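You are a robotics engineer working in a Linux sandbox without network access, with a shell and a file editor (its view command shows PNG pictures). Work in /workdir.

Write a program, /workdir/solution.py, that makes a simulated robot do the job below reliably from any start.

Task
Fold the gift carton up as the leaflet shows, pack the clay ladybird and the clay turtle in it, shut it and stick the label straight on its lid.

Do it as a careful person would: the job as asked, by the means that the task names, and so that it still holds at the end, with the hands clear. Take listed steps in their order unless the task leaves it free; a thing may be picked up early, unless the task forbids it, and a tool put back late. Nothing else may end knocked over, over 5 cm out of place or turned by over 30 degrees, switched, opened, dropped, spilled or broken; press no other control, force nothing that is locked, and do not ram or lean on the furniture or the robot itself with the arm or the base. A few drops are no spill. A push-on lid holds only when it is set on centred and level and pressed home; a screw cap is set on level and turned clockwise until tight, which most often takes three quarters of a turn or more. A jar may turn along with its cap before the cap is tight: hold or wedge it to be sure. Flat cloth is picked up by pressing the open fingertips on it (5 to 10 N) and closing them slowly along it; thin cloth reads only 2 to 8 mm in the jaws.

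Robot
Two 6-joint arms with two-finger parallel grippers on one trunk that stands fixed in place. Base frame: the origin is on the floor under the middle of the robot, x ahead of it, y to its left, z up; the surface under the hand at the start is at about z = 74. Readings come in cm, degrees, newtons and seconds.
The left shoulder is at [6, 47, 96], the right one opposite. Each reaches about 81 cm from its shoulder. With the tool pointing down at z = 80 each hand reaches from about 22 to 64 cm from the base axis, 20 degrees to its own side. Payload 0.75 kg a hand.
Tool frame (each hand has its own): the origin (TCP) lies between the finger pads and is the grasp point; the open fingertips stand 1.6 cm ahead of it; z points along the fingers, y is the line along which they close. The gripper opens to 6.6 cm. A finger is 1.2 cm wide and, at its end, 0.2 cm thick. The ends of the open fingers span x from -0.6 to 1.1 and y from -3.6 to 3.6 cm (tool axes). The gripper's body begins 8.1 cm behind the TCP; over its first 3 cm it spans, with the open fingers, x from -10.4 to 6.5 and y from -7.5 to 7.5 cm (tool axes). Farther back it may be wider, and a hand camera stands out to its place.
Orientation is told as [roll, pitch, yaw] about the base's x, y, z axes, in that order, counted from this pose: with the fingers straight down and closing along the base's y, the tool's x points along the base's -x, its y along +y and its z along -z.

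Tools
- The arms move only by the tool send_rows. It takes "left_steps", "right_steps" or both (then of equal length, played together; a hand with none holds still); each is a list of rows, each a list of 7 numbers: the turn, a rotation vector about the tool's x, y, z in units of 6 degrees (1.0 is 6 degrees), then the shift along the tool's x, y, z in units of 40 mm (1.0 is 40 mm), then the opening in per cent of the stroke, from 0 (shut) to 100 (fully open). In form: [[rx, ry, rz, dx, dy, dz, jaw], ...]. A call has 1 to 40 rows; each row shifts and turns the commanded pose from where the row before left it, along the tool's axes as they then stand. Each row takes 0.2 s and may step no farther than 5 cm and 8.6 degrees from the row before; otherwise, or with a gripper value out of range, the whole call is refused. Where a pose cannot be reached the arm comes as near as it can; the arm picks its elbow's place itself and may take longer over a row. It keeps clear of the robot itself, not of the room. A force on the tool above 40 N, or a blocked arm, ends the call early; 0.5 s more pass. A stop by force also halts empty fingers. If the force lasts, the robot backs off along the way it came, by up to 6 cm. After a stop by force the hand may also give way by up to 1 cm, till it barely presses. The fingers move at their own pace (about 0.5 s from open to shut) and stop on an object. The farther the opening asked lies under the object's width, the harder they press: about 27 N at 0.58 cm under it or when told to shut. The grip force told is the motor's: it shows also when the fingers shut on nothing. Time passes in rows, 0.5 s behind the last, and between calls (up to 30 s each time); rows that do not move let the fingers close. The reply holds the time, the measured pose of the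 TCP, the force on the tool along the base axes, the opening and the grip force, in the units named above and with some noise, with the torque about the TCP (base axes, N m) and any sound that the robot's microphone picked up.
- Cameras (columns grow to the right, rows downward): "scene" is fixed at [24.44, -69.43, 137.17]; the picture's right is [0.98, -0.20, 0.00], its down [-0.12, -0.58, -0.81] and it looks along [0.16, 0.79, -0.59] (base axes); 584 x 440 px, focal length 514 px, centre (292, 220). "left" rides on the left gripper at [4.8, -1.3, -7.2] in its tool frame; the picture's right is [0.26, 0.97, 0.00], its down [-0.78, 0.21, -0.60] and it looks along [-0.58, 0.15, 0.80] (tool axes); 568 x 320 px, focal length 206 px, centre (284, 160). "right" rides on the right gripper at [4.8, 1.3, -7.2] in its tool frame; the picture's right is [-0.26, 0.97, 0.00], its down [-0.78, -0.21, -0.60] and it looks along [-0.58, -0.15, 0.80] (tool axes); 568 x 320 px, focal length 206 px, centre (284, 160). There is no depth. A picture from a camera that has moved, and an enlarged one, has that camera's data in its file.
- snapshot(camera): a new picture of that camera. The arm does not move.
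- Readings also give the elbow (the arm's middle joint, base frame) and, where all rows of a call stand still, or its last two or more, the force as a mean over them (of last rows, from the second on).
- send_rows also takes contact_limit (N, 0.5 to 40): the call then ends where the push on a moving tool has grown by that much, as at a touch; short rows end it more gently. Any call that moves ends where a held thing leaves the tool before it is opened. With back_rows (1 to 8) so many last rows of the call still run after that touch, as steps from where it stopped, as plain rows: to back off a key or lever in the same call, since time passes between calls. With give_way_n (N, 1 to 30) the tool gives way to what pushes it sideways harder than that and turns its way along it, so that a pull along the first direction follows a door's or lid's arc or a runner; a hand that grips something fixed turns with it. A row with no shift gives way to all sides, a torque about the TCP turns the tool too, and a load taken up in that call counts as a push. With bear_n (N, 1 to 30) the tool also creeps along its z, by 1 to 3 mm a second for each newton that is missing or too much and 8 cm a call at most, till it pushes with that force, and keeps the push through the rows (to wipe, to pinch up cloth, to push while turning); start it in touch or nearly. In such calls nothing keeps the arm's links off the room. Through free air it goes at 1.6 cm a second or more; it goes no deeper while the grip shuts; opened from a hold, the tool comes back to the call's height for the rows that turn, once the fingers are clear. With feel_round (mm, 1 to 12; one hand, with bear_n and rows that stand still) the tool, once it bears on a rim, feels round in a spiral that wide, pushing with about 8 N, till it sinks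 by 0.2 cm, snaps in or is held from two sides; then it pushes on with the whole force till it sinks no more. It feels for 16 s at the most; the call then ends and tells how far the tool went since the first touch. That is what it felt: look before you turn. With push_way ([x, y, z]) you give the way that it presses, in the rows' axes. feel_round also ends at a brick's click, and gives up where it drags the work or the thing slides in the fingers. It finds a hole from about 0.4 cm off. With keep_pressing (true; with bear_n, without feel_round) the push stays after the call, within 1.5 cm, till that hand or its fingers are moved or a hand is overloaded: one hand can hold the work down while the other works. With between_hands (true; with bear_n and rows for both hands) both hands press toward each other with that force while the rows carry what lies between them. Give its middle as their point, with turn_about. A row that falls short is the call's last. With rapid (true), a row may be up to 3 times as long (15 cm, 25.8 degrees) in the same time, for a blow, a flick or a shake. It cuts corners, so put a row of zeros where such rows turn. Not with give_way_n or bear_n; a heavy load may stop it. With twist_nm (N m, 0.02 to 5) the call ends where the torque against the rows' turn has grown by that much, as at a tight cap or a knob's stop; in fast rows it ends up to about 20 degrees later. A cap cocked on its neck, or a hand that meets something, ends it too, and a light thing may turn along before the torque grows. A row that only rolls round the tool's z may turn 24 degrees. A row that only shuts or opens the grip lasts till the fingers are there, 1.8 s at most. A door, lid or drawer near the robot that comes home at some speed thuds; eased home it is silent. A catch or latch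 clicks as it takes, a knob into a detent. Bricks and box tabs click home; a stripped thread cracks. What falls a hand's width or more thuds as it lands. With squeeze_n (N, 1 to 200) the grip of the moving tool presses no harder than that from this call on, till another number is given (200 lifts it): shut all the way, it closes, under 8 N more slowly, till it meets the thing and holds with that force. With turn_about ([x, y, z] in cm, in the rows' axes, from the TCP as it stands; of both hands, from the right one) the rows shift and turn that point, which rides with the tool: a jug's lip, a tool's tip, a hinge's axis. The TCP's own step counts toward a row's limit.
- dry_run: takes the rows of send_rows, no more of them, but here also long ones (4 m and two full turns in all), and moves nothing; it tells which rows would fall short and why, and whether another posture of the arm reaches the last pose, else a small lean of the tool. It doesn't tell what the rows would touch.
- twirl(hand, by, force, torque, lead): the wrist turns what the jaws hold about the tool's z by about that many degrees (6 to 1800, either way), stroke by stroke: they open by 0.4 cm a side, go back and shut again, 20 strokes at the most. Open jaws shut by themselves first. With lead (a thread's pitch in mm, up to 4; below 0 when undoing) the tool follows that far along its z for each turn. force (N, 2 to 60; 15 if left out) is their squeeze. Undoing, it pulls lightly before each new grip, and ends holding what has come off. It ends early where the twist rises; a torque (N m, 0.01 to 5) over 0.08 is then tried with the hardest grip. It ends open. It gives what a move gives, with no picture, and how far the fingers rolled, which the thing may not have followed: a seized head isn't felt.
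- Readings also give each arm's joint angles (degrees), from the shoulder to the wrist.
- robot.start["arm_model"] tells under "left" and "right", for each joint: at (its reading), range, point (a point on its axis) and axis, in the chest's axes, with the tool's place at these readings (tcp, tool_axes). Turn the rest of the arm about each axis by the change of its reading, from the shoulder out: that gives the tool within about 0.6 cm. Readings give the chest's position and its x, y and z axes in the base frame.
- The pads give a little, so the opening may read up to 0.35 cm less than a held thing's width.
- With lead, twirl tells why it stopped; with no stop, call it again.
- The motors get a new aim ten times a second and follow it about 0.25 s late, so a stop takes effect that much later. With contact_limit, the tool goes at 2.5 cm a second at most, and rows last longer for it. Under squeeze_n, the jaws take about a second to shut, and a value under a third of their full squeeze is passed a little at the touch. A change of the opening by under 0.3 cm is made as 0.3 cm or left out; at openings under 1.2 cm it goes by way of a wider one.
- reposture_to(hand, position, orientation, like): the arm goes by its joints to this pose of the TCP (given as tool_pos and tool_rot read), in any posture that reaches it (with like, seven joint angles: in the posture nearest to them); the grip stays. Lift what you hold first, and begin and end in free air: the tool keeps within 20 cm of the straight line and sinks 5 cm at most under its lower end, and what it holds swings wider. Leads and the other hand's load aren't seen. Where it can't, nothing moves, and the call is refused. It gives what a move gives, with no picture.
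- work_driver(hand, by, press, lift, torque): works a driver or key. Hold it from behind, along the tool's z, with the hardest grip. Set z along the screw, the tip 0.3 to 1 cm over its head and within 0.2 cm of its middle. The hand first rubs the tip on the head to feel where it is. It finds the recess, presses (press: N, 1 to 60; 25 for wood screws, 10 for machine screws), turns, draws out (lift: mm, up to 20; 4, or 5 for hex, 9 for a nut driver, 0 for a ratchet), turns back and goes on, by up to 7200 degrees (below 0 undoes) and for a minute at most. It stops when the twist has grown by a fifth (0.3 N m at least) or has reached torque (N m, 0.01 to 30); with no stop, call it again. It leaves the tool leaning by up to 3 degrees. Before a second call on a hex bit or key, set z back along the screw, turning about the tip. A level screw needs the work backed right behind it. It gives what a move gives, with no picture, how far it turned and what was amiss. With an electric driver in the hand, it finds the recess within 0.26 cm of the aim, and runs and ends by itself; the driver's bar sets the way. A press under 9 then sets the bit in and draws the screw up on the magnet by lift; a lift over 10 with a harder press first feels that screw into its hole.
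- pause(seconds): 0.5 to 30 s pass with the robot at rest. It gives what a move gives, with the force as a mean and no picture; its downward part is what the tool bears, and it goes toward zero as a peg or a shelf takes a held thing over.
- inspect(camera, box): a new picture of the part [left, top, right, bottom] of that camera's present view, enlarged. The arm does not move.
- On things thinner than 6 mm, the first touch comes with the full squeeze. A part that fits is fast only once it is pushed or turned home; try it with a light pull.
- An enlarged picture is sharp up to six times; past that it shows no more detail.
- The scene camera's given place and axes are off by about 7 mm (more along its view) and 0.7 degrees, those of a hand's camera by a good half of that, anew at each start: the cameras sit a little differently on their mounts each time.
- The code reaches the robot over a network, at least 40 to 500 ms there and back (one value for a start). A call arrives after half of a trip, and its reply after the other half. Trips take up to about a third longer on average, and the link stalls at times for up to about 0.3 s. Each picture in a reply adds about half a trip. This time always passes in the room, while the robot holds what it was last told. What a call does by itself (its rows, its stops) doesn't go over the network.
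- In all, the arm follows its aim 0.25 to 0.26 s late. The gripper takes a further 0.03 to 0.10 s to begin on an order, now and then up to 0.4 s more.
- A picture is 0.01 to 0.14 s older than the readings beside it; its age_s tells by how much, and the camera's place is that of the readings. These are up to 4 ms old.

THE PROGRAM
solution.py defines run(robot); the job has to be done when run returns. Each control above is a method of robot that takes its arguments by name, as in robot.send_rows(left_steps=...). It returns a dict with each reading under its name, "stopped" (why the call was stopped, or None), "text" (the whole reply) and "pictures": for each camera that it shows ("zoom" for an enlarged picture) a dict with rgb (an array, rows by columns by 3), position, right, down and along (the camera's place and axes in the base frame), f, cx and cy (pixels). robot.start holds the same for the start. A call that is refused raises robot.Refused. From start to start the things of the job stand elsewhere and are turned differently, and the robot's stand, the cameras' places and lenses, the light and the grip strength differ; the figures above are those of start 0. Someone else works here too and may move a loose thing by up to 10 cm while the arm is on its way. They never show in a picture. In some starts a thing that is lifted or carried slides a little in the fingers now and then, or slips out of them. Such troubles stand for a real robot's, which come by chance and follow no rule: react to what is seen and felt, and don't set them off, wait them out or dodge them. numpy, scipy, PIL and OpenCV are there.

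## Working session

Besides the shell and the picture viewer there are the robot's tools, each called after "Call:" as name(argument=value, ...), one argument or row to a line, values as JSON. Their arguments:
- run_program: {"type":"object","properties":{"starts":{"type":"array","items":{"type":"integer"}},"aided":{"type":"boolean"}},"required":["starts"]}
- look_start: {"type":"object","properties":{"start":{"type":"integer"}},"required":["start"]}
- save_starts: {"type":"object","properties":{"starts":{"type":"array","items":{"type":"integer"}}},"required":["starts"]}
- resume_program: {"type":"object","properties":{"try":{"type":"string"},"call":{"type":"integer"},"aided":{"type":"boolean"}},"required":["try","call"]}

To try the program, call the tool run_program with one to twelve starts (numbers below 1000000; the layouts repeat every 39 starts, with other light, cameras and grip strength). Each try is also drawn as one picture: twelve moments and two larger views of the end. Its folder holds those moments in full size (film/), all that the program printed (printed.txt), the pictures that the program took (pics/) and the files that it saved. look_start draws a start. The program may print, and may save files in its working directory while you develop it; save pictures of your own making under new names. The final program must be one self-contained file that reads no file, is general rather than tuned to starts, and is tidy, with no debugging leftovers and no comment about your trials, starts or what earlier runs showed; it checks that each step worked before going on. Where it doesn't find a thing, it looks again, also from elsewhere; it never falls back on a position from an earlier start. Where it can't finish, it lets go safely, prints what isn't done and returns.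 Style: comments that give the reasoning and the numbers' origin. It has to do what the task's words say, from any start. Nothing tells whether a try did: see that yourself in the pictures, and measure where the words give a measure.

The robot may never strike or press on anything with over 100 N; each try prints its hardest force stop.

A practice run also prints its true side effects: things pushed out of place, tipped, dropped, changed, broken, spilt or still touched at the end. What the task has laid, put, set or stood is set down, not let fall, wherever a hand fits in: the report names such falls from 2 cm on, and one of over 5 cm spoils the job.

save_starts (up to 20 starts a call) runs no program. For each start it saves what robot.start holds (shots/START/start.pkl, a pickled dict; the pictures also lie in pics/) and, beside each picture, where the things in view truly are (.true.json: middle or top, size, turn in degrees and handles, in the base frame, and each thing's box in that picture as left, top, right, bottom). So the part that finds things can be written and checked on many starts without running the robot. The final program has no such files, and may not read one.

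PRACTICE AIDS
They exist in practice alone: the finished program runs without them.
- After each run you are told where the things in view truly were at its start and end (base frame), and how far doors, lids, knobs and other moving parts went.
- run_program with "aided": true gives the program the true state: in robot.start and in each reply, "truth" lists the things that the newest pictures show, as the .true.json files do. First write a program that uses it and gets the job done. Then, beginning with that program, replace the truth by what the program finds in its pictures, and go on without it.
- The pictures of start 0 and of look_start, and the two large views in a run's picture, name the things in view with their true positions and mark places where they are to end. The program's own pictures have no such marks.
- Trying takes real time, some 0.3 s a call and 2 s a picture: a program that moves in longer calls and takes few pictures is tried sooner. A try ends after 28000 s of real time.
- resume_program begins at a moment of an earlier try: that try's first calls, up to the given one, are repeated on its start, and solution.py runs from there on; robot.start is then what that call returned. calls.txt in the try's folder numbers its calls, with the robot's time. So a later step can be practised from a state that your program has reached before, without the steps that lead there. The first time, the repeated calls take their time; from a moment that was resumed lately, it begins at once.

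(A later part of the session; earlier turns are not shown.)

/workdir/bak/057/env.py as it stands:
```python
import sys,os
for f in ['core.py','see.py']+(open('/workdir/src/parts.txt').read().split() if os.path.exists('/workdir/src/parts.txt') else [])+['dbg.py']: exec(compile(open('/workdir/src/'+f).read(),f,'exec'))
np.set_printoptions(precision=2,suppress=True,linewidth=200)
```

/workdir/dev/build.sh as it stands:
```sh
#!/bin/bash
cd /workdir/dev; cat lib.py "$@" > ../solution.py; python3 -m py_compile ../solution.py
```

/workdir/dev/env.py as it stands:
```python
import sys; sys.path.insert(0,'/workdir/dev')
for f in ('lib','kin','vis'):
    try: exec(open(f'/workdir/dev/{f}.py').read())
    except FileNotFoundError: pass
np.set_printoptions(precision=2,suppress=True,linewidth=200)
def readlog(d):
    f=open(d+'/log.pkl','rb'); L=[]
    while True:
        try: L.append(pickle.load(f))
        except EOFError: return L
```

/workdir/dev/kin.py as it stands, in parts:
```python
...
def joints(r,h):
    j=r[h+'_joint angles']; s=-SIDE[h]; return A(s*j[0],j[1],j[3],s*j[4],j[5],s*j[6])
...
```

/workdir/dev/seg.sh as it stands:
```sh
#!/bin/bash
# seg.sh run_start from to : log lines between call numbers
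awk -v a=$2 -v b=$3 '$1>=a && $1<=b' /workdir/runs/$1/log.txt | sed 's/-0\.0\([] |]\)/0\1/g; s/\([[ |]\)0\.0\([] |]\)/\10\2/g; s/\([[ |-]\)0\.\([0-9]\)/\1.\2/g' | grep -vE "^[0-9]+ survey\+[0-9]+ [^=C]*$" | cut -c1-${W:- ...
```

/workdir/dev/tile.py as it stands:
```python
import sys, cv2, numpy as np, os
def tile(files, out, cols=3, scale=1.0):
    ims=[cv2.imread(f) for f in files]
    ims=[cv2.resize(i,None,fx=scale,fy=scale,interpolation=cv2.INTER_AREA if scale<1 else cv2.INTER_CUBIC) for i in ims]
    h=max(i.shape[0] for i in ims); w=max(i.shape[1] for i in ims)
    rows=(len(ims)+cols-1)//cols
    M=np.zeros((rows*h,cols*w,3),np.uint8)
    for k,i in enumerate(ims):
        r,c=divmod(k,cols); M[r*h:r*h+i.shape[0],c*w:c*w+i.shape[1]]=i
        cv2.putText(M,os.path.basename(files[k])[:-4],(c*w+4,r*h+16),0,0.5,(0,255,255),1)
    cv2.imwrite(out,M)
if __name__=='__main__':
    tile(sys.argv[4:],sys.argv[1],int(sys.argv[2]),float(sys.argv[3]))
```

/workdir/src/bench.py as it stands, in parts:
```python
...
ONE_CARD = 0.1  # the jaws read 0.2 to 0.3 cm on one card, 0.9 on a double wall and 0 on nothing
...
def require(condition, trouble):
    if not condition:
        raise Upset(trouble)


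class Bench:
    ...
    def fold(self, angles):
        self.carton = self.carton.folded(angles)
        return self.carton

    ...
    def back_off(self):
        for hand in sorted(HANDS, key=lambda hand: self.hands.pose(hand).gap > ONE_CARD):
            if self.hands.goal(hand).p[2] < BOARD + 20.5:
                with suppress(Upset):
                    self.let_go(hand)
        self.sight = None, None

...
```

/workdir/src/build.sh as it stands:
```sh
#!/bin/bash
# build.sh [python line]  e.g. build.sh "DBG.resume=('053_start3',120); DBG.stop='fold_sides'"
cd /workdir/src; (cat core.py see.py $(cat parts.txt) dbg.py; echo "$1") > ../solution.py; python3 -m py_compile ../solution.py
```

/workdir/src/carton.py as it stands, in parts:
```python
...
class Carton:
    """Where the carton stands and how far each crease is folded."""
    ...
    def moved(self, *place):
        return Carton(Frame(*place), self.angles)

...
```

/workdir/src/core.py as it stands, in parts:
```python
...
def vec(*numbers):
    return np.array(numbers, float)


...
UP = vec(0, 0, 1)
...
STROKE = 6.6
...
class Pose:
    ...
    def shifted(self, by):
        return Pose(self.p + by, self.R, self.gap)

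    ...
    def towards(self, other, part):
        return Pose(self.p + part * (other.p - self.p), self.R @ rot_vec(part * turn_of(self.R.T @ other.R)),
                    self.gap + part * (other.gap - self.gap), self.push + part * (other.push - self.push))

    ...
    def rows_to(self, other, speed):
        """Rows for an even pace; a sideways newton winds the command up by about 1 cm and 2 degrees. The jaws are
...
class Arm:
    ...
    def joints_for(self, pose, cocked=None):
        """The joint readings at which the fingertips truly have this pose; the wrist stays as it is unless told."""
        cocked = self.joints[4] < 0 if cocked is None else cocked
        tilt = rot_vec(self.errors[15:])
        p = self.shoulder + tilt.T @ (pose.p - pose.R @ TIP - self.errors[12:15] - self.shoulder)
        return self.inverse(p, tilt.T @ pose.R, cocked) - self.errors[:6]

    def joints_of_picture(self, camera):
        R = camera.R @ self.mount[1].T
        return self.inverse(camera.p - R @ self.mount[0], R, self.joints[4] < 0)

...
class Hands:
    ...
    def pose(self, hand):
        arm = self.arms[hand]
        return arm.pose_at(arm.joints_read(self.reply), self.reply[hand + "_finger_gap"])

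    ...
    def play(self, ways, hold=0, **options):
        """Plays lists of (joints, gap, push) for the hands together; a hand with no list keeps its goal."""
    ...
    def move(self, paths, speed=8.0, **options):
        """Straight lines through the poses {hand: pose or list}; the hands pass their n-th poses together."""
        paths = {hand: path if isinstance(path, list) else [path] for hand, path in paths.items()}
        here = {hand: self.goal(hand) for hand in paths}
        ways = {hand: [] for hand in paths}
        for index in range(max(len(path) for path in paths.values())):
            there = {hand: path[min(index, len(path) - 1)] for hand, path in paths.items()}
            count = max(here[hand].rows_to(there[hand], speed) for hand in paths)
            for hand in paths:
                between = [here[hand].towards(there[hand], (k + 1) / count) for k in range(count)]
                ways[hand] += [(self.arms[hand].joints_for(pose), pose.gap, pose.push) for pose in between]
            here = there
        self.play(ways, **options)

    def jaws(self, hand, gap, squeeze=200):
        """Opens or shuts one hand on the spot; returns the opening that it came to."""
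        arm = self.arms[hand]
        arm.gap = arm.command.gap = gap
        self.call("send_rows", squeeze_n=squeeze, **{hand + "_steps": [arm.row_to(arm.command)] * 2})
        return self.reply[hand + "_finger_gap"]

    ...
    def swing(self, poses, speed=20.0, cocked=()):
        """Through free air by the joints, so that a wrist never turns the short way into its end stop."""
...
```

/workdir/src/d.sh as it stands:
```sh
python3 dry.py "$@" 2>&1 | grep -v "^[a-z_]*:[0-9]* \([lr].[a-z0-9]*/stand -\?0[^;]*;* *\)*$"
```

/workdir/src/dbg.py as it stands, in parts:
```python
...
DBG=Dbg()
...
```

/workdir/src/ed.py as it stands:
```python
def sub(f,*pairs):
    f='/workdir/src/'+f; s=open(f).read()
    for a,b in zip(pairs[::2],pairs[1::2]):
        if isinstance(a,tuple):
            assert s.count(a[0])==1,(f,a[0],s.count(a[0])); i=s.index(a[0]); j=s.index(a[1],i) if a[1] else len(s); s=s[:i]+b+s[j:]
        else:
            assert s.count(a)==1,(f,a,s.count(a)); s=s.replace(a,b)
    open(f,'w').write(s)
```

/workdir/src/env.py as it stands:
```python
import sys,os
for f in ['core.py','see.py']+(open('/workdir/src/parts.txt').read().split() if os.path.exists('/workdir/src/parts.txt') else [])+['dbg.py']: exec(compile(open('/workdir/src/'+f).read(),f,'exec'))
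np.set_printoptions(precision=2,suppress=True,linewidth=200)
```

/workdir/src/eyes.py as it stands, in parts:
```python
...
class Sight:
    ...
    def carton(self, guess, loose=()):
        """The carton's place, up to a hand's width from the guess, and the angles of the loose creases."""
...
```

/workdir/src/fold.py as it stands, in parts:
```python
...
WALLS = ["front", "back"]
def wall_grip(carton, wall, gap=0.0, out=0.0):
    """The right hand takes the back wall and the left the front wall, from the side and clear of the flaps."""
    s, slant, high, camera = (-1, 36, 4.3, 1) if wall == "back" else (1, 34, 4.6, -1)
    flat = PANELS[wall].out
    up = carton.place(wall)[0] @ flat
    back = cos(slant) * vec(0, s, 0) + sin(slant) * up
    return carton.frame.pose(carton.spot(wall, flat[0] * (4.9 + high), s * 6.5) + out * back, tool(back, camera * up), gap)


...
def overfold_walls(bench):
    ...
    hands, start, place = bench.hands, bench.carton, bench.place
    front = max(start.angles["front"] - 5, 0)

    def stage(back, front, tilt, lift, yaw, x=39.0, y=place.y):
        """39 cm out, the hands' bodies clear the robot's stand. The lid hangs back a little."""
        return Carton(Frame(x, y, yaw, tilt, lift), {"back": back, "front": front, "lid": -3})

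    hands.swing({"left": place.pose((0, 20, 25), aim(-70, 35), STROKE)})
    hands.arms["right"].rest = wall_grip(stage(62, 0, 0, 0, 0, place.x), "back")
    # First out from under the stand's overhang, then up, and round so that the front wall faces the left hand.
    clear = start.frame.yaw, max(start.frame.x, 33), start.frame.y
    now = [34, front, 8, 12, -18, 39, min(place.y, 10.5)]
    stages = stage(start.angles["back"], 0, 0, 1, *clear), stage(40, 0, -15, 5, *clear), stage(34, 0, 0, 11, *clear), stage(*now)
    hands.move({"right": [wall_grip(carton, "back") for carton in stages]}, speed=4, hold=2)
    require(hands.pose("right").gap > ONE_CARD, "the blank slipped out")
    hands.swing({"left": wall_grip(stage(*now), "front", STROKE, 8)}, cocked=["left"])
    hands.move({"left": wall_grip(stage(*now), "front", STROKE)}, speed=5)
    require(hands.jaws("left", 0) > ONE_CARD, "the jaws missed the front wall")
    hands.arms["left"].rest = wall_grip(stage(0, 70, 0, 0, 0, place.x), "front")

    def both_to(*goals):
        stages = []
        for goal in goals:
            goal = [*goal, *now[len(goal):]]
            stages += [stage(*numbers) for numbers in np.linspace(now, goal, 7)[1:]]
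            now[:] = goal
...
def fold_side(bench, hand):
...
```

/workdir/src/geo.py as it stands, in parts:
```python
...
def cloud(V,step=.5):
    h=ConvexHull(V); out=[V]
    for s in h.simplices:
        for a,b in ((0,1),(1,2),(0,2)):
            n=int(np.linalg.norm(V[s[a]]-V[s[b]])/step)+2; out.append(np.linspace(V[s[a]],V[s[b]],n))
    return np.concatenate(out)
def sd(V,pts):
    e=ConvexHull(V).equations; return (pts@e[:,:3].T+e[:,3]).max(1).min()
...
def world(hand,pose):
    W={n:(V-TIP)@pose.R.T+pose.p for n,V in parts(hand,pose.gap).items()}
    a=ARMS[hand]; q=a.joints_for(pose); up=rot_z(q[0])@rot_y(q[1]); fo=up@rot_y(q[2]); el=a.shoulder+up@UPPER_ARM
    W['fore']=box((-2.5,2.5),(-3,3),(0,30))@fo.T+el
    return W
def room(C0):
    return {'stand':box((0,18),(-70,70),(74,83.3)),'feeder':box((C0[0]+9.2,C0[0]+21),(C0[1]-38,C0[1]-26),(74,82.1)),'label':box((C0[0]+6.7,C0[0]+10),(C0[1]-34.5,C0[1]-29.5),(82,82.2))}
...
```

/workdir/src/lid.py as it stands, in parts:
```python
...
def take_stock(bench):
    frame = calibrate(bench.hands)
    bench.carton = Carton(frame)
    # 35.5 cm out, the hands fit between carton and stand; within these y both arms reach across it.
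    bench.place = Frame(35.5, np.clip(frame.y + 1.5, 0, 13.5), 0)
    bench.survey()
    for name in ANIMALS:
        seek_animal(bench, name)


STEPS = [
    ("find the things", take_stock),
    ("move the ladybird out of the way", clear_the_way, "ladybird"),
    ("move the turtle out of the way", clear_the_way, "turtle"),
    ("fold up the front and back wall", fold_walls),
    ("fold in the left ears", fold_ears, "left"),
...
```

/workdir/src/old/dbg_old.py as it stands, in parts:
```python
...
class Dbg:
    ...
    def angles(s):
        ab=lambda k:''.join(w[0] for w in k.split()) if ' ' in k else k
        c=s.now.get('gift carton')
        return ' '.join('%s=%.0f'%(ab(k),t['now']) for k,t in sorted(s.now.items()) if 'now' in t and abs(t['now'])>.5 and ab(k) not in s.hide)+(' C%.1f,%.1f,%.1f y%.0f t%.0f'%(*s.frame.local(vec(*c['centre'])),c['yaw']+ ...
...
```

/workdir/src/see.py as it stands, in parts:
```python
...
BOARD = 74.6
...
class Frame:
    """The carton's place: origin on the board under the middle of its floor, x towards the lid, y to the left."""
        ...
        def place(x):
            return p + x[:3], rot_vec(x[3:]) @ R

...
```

```bash
cd /workdir; python3 dev/tile.py dev/v.png 2 1.1 runs/057_start4/film/05_138s.png runs/057_start4/film/06_165s.png; cd src; cat > /tmp/r.py <<'E'
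from geo import *
a=ARMS['right']; a.joints[4]=-10
for X,Y in ((33.6,15.4),(35.5,13.5),(33.5,0)):
  for ang in (62,50,78):
    K=Carton(Frame(X,Y,0),{'back':ang}); p=wall_grip(K,'back'); W=world('right',p)
    print(X,Y,ang,a.joints_for(p).round(),{n:(round(V[:,2].min()-BOARD,1),round(sd(room((33.6,15.4))['feeder'],cloud(V)),1)) for n,V in W.items()})
E
PYTHONPATH=.:$PYTHONPATH python3 /tmp/r.py | sed 's/np.float64//g'
```

```text
33.6 15.4 62 [  43.   63.   56. -110.  -56.  -73.] {'f+': ((3.5), (9.9)), 'f-': ((3.6), (9.9)), 'rail': ((3.4), (8.4)), 'cam': ((9.1), (12.1)), 'd405': ((1.1), (1.9)), 'wrist': ((6.2), (2.4)), 'fore': ((12.7), (5.2))}
33.6 15.4 50 [  42.   72.   42. -110.  -66.  -60.] {'f+': ((2.7), (9.9)), 'f-': ((3.1), (9.9)), 'rail': ((1.2), (8.4)), 'cam': ((7.4), (12.1)), 'd405': ((0.5), (1.9)), 'wrist': ((4.7), (1.2)), 'fore': ((10.7), (3.2))}
33.6 15.4 78 [  47.   55.   70. -106.  -42.  -91.] {'f+': ((3.9), (9.9)), 'f-': ((4.0), (9.9)), 'rail': ((6.1), (8.4)), 'cam': ((10.8), (12.1)), 'd405': ((1.8), (1.9)), 'wrist': ((7.8), (3.6)), 'fore': ((14.5), (7.0))}
35.5 13.5 62 [  41.   64.   55. -111.  -58.  -73.] {'f+': ((3.5), (8.0)), 'f-': ((3.6), (8.0)), 'rail': ((3.4), (6.5)), 'cam': ((9.1), (10.2)), 'd405': ((1.1), (-0.0)), 'wrist': ((6.2), (1.7)), 'fore': ((12.7), (5.2))}
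35.5 13.5 50 [  39.   72.   41. -111.  -68.  -60.] {'f+': ((2.7), (8.0)), 'f-': ((3.1), (8.0)), 'rail': ((1.2), (6.5)), 'cam': ((7.4), (10.2)), 'd405': ((0.5), (-0.0)), 'wrist': ((4.7), (0.5)), 'fore': ((10.7), (3.2))}
35.5 13.5 78 [  44.   55.   70. -107.  -44.  -92.] {'f+': ((3.9), (8.0)), 'f-': ((4.0), (8.0)), 'rail': ((6.1), (6.5)), 'cam': ((10.8), (10.2)), 'd405': ((1.8), (-0.0)), 'wrist': ((7.8), (2.8)), 'fore': ((14.5), (7.0))}
33.5 0 62 [  30.   48.   90. -105.  -61.  -98.] {'f+': ((3.5), (-1.6)), 'f-': ((3.6), (0.5)), 'rail': ((3.4), (-4.0)), 'cam': ((9.1), (1.6)), 'd405': ((1.1), (-1.1)), 'wrist': ((6.2), (-1.3)), 'fore': ((13.3), (5.8))}
33.5 0 50 [  28.   54.   81. -108.  -69.  -85.] {'f+': ((2.7), (-2.8)), 'f-': ((3.1), (-0.7)), 'rail': ((1.2), (-4.0)), 'cam': ((7.4), (-0.1)), 'd405': ((0.5), (-2.4)), 'wrist': ((4.7), (-2.8)), 'fore': ((11.2), (3.7))}
33.5 0 78 [  33.   41.  101.  -97.  -49. -117.] {'f+': ((3.9), (0.1)), 'f-': ((4.0), (2.6)), 'rail': ((6.1), (-1.4)), 'cam': ((10.8), (3.3)), 'd405': ((1.8), (0.6)), 'wrist': ((7.8), (0.3)), 'fore': ((15.0), (7.5))}
```

View /workdir/dev/v.png

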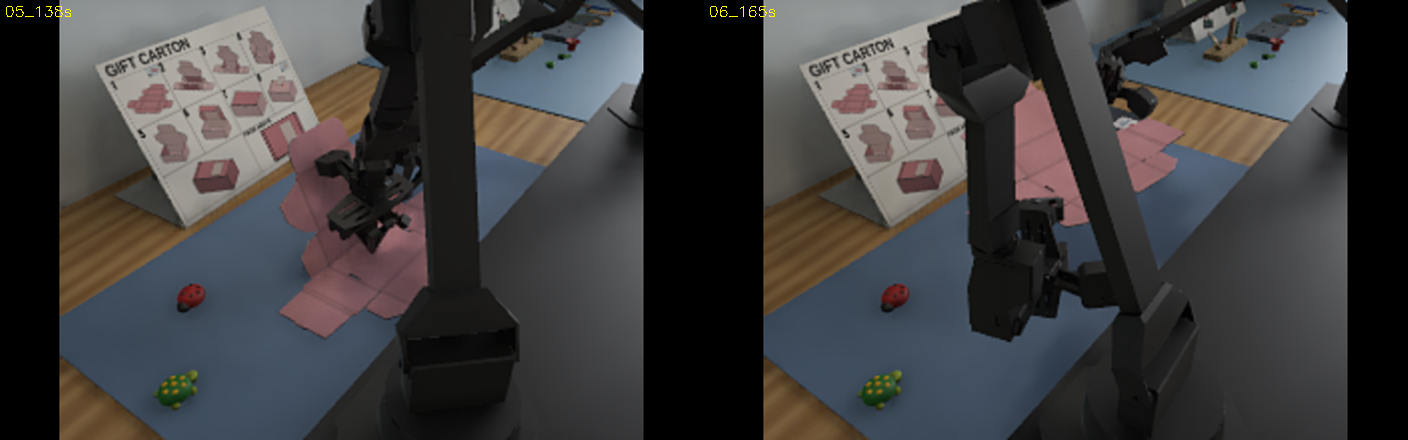

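```bash
cd /workdir/src; cat > /tmp/e.py <<'E'
from ed import sub
sub('core.py',('''        ways = {hand: [] for hand in paths}
''','''    def jaws('''),'''        lines = {hand: [] for hand in paths}
        for index in range(max(len(path) for path in paths.values())):
            there = {hand: path[min(index, len(path) - 1)] for hand, path in paths.items()}
            count = max(here[hand].rows_to(there[hand], speed) for hand in paths)
            for hand in paths:
                lines[hand] += [here[hand].towards(there[hand], (k + 1) / count) for k in range(count)]
            here = there
        self.play({hand: self.arms[hand].way_along(line) for hand, line in lines.items()}, **options)

''','''    def joints_of_picture(''','''    def way_along(self, poses):
        """A roll that runs out of its range waits at its end rather than jump to the other one."""
        joints = np.degrees(np.unwrap(np.radians([self.joints, *map(self.joints_for, poses)]), axis=0))
        return [(q, pose.gap, pose.push) for q, pose in zip(joints[1:], poses)]

    def joints_of_picture(''')
sub('fold.py','''s, slant, high, camera = (-1, 36, 4.3, 1) if wall == "back" else (1, 34, 4.6, -1)''','''s, slant, high, wide, camera = (-1, 36, 4.3, 6.1, 1) if wall == "back" else (1, 34, 4.6, 6.3, -1)''',
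's * 6.5) + out * back','s * wide) + out * back',
'''    hands.arms["right"].rest = wall_grip(stage(62, 0, 0, 0, 0, place.x), "back")
''','',
'''    now = [34, front, 8, 12, -18''','''    hands.arms["right"].rest = wall_grip(stage(62, 0, 0, 0.5, *clear), "back")
    now = [34, front, 8, 12, -18''',
'''    hands.swing({"left": wall_grip(stage(*now), "front", STROKE, 8)}, cocked=["left"])
    hands.move({"left": wall_grip(stage(*now), "front", STROKE)}, speed=5)
''','''    drooping = stage(*(now + vec(-6, 0, -11, -0.2, 0, 0, 0)))  # the blank hangs from one crease
    hands.swing({"left": wall_grip(drooping, "front", STROKE, 8)}, cocked=["left"])
    hands.move({"left": [wall_grip(drooping, "front", STROKE), wall_grip(stage(*now), "front", STROKE)]}, speed=5)
''')
sub('lid.py','np.clip(frame.y + 1.5, 0, 13.5)','np.interp(frame.y, (-1.5, 11.5, 15.5), (0, 13, 14.5))')
E
PYTHONPATH=. python3 /tmp/e.py; T='^[^pl]|pry|press|let' ./d.sh 4 25 | grep -v "^force"; cat > /tmp/x.py <<'E'
def exp(bench):
    bench.fold({**dict.fromkeys(WALLS+["left outer","left rim","left inner","left front ear","left back ear"],90),"right outer":50,"right rim":37,"right inner":65})
    bench.carton=bench.carton.moved(34.8,1.2,-13); bench.place=bench.carton.frame
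    bench.back_off()
    fold_side(bench,"right")
DBG.exp=exp; DBG.resume=('057','fold_sides')
E
./build.sh "$(cat /tmp/x.py)"
```

```text
overfold_walls:117 r q1 -5.1@4; r q2lo -4.7@4
overfold_walls:120 l.f-/carton -0.0@4; l.d405/stand -3.0@4x2; l.wrist/stand -0.3@25x2; l.fore/stand -0.3@25x2
overfold_walls:121 l.d405/stand -3.0@4x2; l.wrist/stand -0.3@25x2; l.fore/stand -0.2@25x2
let_go:109 r.d405/feeder -0.2@4; l q5 -4.0@4; l.rail/r.rail 0.5@4x2; r q5 -10.4@4
fold_ear:181 l.rail/stand 0.1@4x2; r.rail/stand 0.4@4x2; r.rail/feeder 0.3@4; r.wrist/feeder 0.6@4
press_floor:91 l q5 -6.5@4; r.rail/board 0.7@4
fold_ear:180 r.rail/stand 0.4@4x2; r.rail/feeder -0.1@4; l.rail/stand 0.6@25
roll_side:273 l.rail/r.rail 0.3@4x2
roll_side:268 l q5 -11.0@4
roll_side:269 l q5 -24.1@4
<module>:86 r q5 -2.9@4
t 848.7000000000002
```

Call:
resume_program(
  try="057_start18",
  call=202,
  aided=true,
)

```text
start 18: the program crashed; ended at 522 s after 0 calls; force stops 0; side effects: none; picture: runs/060_start18/film.png
truly, at the start (base frame, cm): gift carton middle [38.9, -0.4, 74.7], turned -90.0 degrees; clay ladybird middle [48.5, 20.2, 75.5], turned 30.0 degrees; gift carton inside top [39.3, -0.4, 74.9], turned -90.0 degrees; clay turtle middle [52.1, 38.0, 75.5], turned 23.0 degrees; label middle [49.6, -32.4, 82.1], turned -90.0 degrees; gift carton right front ear middle [31.3, -10.6, 74.7], turned to -0.0 degrees (shut 90.0, open 0.0); gift carton right wall top middle [39.0, -15.0, 74.7], turned to -0.0 degrees (shut 90.0, open 0.0); gift carton right outer wall middle [39.0, -11.7, 74.7], turned to 0.0 degrees (shut 90.0, open 0.0); gift carton right inner wall middle [39.0, -18.2, 74.7], turned to -0.0 degrees (shut 90.0, open 0.0); gift carton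 front wall middle [31.1, -0.4, 74.7], turned to 0.0 degrees (shut 90.0, open 0.0); gift carton right back ear middle [46.7, -10.5, 74.7], turned to 0.0 degrees (shut 90.0, open 0.0); gift carton left front ear middle [31.2, 9.7, 74.7], turned to -0.0 degrees (shut 90.0, open 0.0); gift carton back wall middle [46.8, -0.4, 74.7], turned to -0.0 degrees (shut 90.0, open 0.0); blue craft board middle [46.4, -0.4, 74.3], turned -90.0 degrees; gift carton left outer wall middle [38.9, 10.9, 74.7], turned to 0.0 degrees (shut 90.0, open 0.0); gift carton left wall top middle [38.9, 14.2, 74.7], turned to -0.0 degrees (shut 90.0, open 0.0)
truly, at the end (base frame, cm): gift carton middle [34.7, 1.4, 74.7], turned -104.0 degrees; clay ladybird middle [48.5, 20.2, 75.5], turned 30.0 degrees; gift carton inside top [35.1, 1.3, 74.9], turned -104.0 degrees; clay turtle middle [52.0, 38.0, 75.5], turned 23.0 degrees; label middle [49.6, -32.4, 82.1], turned -90.0 degrees; gift carton right lid wing middle [37.4, -8.9, 85.4], turned to 1.0 degrees (shut 90.0, open 0.0); gift carton left lid wing middle [41.9, 9.3, 85.4], turned to 1.1 degrees (shut 90.0, open 0.0); gift carton tuck flap middle [39.9, 0.2, 92.7], turned to -0.0 degrees (shut 90.0, open 0.0); gift carton right inner wall middle [32.4, -8.0, 81.0], turned to 68.9 degrees (shut 90.0, open 0.0); gift carton left wall top middle [36.6, 9.2, 80.6], turned to 93.6 degrees (shut 90.0, open 0.0); gift carton right wall top middle [31.8, -10.5, 79.5], turned to 38.3 degrees (shut 90.0, open 0.0); gift carton lid middle [39.7, 0.2, 85.4], turned to -0.6 degrees (shut 90.0, open 0.0); gift carton left front ear middle [33.8, 9.9, 77.6], turned to 89.4 degrees (shut 90.0, open 0.0); gift carton left outer wall middle [36.7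, 9.6, 77.7], turned to 89.5 degrees (shut 90.0, open 0.0); gift carton left inner wall middle [36.5, 8.9, 77.7], turned to 85.7 degrees (shut 90.0, open 0.0); gift carton right back ear middle [35.5, -7.0, 77.6], turned to 89.6 degrees (shut 90.0, open 0.0)
truly, parts that move: gift carton right front ear turns from 90 (shut) to 0 (open) degrees: -0 at the start, -0 to 89.9 on the way, 89.3 at the end; gift carton right wall top turns from 90 (shut) to 0 (open) degrees: -0 at the start, -0 to 73.3 on the way, 38.3 at the end; gift carton right outer wall turns from 90 (shut) to 0 (open) degrees: 0 at the start, 0 to 90.3 on the way, 51.7 at the end; gift carton right inner wall turns from 90 (shut) to 0 (open) degrees: -0 at the start, -0 to 117.5 on the way, 68.9 at the end; gift carton front wall turns from 90 (shut) to 0 (open) degrees: 0 at the start, 0 to 91.4 on the way, 88.1 at the end; gift carton right back ear turns from 90 (shut) to 0 (open) degrees: 0 at the start, 0 to 89.8 on the way, 89.6 at the end; gift carton left front ear turns from 90 (shut) to 0 (open) degrees: -0 at the start, -0 to 100.6 on the way, 89.4 at the end; gift carton back wall turns from 90 (shut) to 0 (open) degrees: -0 at the start, -0 to 88.8 on the way, 88.8 at the end
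Traceback (most recent call last):
  File "solution.py", line 2029, in run
    hook(); DBG.note('start',robot.start); _run(robot); DBG.log('== END t=%.0f'%DBG.bench.hands.reply['clock'],time.strftime('%T'))
    ~~~~^^
  File "solution.py", line 2018, in hook
    STEPS[:]=STEPS[[' '.join((s[1].__name__,)+s[2:]) for s in STEPS].index(d['step']):]
                   ~~~~~~~~~~~~~~~~~~~~~~~~~~~~~~~~~~~~~~~~~~~~~~~~~~~~~~~^^^^^^^^^^^
ValueError: 'fold_sides' is not in list
```

```bash
cd /workdir; dev/seg.sh $(ls runs | tail -1) 0 999 | head -40
```

```text
awk: fatal: cannot open file `/workdir/runs/060_start18/log.txt' for reading: No such file or directory
```

```bash
cd /workdir/src; cat > /tmp/e.py <<'E'
from ed import sub
sub('fold.py',('''    stages = stage(start.angles["back"], 0, 0, 1, *clear)''','''    require(hands.jaws("left", 0) > ONE_CARD, "the jaws missed the front wall")'''),
'''    stages = stage(start.angles["back"], 0, 0, 1, *clear), stage(46, 0, -15, 5, *clear), stage(34, 0, -6, 11, *clear)
    droop = 1.8 * UP  # of the front wall, while the blank hangs from one crease
    hands.move({"right": [wall_grip(carton, "back") for carton in stages] + [wall_grip(stage(*now), "back").shifted(droop)]},
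               speed=4, hold=2)
    require(hands.pose("right").gap > ONE_CARD, "the blank slipped out")
    hands.swing({"left": wall_grip(stage(*now), "front", STROKE, 8)}, cocked=["left"])
    hands.move({"left": wall_grip(stage(*now), "front", STROKE)}, speed=5)
''','clear = start.frame.yaw, max(start.frame.x, 33), start.frame.y','clear = start.frame.yaw, max(start.frame.x, 33), min(start.frame.y, 15)')
sub('dbg.py',"        STEPS[:]=STEPS[[","        if not DBG.exp: STEPS[:]=STEPS[[")
E
PYTHONPATH=. python3 /tmp/e.py; T='over|both' ./d.sh 4 25; ./build.sh "$(cat /tmp/x.py)"
```

```text
t 847.7000000000002
```

Call:
resume_program(
  try="057_start18",
  call=202,
  aided=true,
)

```text
start 18: the program ran to its end; ended at 586 s after 24 calls; force stops 0; side effects: none; picture: runs/061_start18/film.png
truly, at the start (base frame, cm): gift carton middle [38.9, -0.4, 74.7], turned -90.0 degrees; clay ladybird middle [48.5, 20.2, 75.5], turned 30.0 degrees; gift carton inside top [39.3, -0.4, 74.9], turned -90.0 degrees; clay turtle middle [52.1, 38.0, 75.5], turned 23.0 degrees; label middle [49.6, -32.4, 82.1], turned -90.0 degrees; gift carton right front ear middle [31.3, -10.6, 74.7], turned to -0.0 degrees (shut 90.0, open 0.0); gift carton right wall top middle [39.0, -15.0, 74.7], turned to -0.0 degrees (shut 90.0, open 0.0); gift carton right outer wall middle [39.0, -11.7, 74.7], turned to 0.0 degrees (shut 90.0, open 0.0); gift carton right inner wall middle [39.0, -18.2, 74.7], turned to -0.0 degrees (shut 90.0, open 0.0); gift carton front wall middle [31.1, -0.4, 74.7], turned to 0.0 degrees (shut 90.0, open 0.0); gift carton right back ear middle [46.7, -10.5, 74.7], turned to 0.0 degrees (shut 90.0, open 0.0); gift carton left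 front ear middle [31.2, 9.7, 74.7], turned to -0.0 degrees (shut 90.0, open 0.0); gift carton back wall middle [46.8, -0.4, 74.7], turned to -0.0 degrees (shut 90.0, open 0.0); blue craft board middle [46.4, -0.4, 74.3], turned -90.0 degrees; gift carton left outer wall middle [38.9, 10.9, 74.7], turned to 0.0 degrees (shut 90.0, open 0.0); gift carton left wall top middle [38.9, 14.2, 74.7], turned to -0.0 degrees (shut 90.0, open 0.0)
truly, at the end (base frame, cm): gift carton middle [34.7, 2.0, 74.7], turned -111.0 degrees; clay ladybird middle [48.5, 20.2, 75.5], turned 30.0 degrees; gift carton inside top [35.1, 1.8, 74.9], turned -111.0 degrees; clay turtle middle [52.0, 38.0, 75.5], turned 23.0 degrees; label middle [49.6, -32.4, 82.1], turned -90.0 degrees; gift carton right lid wing middle [36.1, -8.5, 85.4], turned to 1.0 degrees (shut 90.0, open 0.0); gift carton left lid wing middle [42.7, 8.9, 85.4], turned to 1.1 degrees (shut 90.0, open 0.0); gift carton tuck flap middle [39.6, 0.1, 92.7], turned to -0.0 degrees (shut 90.0, open 0.0); gift carton left wall top middle [37.5, 9.5, 80.6], turned to 93.4 degrees (shut 90.0, open 0.0); gift carton right wall top middle [31.8, -5.5, 80.6], turned to 93.4 degrees (shut 90.0, open 0.0); gift carton lid middle [39.4, 0.2, 85.4], turned to -0.6 degrees (shut 90.0, open 0.0); gift carton left outer wall middle [37.7, 9.8, 77.7], turned to 89.6 degrees (shut 90.0, open 0.0); gift carton left inner wall middle [37.4, 9.1, 77.7], turned to 85.9 degrees (shut 90.0, open 0.0); gift carton right outer wall middle [31.7, -5.8, 77.7], turned to 89.5 degrees (shut 90.0, open 0.0); gift carton right inner wall middle [32.0, -5.2, 77.7], turned to 85.9 degrees (shut 90.0, open 0.0); gift carton front wall middle [30.1, 3.7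, 77.7], turned to 89.2 degrees (shut 90.0, open 0.0)
truly, parts that move: gift carton right front ear turns from 90 (shut) to 0 (open) degrees: -0 at the start, -0 to 90.6 on the way, 89.4 at the end; gift carton right wall top turns from 90 (shut) to 0 (open) degrees: -0 at the start, -0 to 95.7 on the way, 93.4 at the end; gift carton right outer wall turns from 90 (shut) to 0 (open) degrees: 0 at the start, 0 to 90.4 on the way, 89.5 at the end; gift carton right inner wall turns from 90 (shut) to 0 (open) degrees: -0 at the start, -0 to 110.1 on the way, 85.9 at the end; gift carton front wall turns from 90 (shut) to 0 (open) degrees: 0 at the start, 0 to 89.2 on the way, 89.2 at the end; gift carton right back ear turns from 90 (shut) to 0 (open) degrees: 0 at the start, 0 to 90.7 on the way, 89.4 at the end; gift carton left front ear turns from 90 (shut) to 0 (open) degrees: -0 at the start, -0 to -0 on the way, -0 at the end; gift carton back wall turns from 90 (shut) to 0 (open) degrees: -0 at the start, -0 to 89.3 on the way, 89.3 at the end
Done.
```

```bash
cd /workdir; dev/seg.sh $(ls runs | tail -1) 0 999 | head -40
```

```text
125 == STEP exp t=523 21:07:34
126 survey+4 l[-4.3 18.0 21.6|-.1 .1 -.1|g6.59] r[4.3 -17.8 21.8|.2 .1 .1|g6.59] liw=86 low=90 lwt=94 rbe=90 riw=69 row=48 rwt=38 C[34.7 1.4 74.7 -14.0 0]
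128 >> fit .1s 34.7 1.1 -15.0 moved -.1 -.1 -2.0 err .02 -.32 -1.00 mis .036 front 89/77 back 91/72 ro 49/48 ri 71/69
129 press_floor+7 l[-1.5 .5 9.9|0 0 -.1|g0.00] bw=89 fw=88 lbe=89 rfe=89
130 press_floor+8 l[-1.3 -.7 .6|-.1 .6 .2|g0.00]  C[34.7 1.5 75.0 -14.0 2.0]
131 force_side+15 r[-.1 -15.1 9.9|-.1 -.1 -.2|g3.92] 
132 force_side+16 r[-.8 -11.8 4.5|.1 -.1 .1|g3.96] riw=73 rwt=43
133 force_side+16 r[-.8 -11.7 4.5|.1 -.1 .1|g3.96] 
134 force_side+17 r[-.8 -8.3 5.7|.1 -.1 0|g1.22] riw=60 row=86 rwt=74 C[34.7 1.5 74.7 -15.0 0]
135 force_side+18 l[-1.1 -7.6 1.5|-.1 -.2 0|g0.00] r[-.9 -8.3 5.6|0 -.1 0|g1.22] riw=110 row=90 rwt=70 C[34.7 1.0 74.7 -17.0 0]
136 !! heard: click
136 force_side+20 l[-1.2 -7.9 1.6|-.3 -.4 .1|g0.00] r[-.9 -8.9 5.1|-.1 -.6 -.6|g1.40] riw=85 rwt=96 C[34.7 .9 75.8 -17.0 7.0]
137 force_side+21 r[-.9 -8.5 6.4|.1 .1 0|g3.02] l[-1.1 -1.9 1.5|-.1 .1 0|g0.00] rwt=93 C[34.8 2.0 74.7 -22.0 0]
138 let_go+9 l[-2.5 6.5 15.4|-.1 0 0|g0.00] 
139 let_go+9 r[-.5 -20.6 17.4|.1 .2 0|g6.59] 
142 >> fit .2s 34.7 1.7 -22.1 moved 0 .7 -7.1 err -.06 -.27 -.05 mis .022 front 92/89 back 91/89 ro 93/90 ri 90/86
143 drag+9 l[-2.0 -.1 8.9|0 -.1 0|g6.59] 
144 drag+10 l[-1.7 -.8 8.8|0 0 -.1|g6.59] 
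147 >> fit .2s 34.5 1.8 -21.1 moved -.3 .6 -8.1 err -.16 -.20 -.07 mis .027 front 93/89 back 90/89 ro 93/90 ri 90/86
147 == END t=585 21:08:23
```

```bash
cd /workdir; wc -l src/*.py; cat src/build.sh; cat dev/ev.sh; ls runs | tail -5
```

```text
    15 src/air.py
   128 src/animals.py
   152 src/bench.py
    84 src/carton.py
   432 src/core.py
   111 src/dbg.py
    92 src/dry.py
     8 src/ed.py
     3 src/env.py
   180 src/eyes.py
   380 src/fold.py
    74 src/geo.py
   283 src/lid.py
   280 src/see.py
  2222 total
#!/bin/bash
# build.sh [python line]  e.g. build.sh "DBG.resume=('053_start3',120); DBG.stop='fold_sides'"
cd /workdir/src; (cat core.py see.py $(cat parts.txt) dbg.py; echo "$1") > ../solution.py; python3 -m py_compile ../solution.py
#!/bin/bash
# ev.sh run : troubles of all starts of a run
cd /workdir; date +%T; for R in runs/${1}*; do echo "$R $(grep '== ' $R/log.txt | tail -2 | tr '\n' ' ')"; grep -E "##|!!" $R/log.txt | grep -v "heard: click$" | cut -c1-${W:-150} | head -${2:-12}; done
057_start9
058_start18
059_start27
060_start18
061_start18
```

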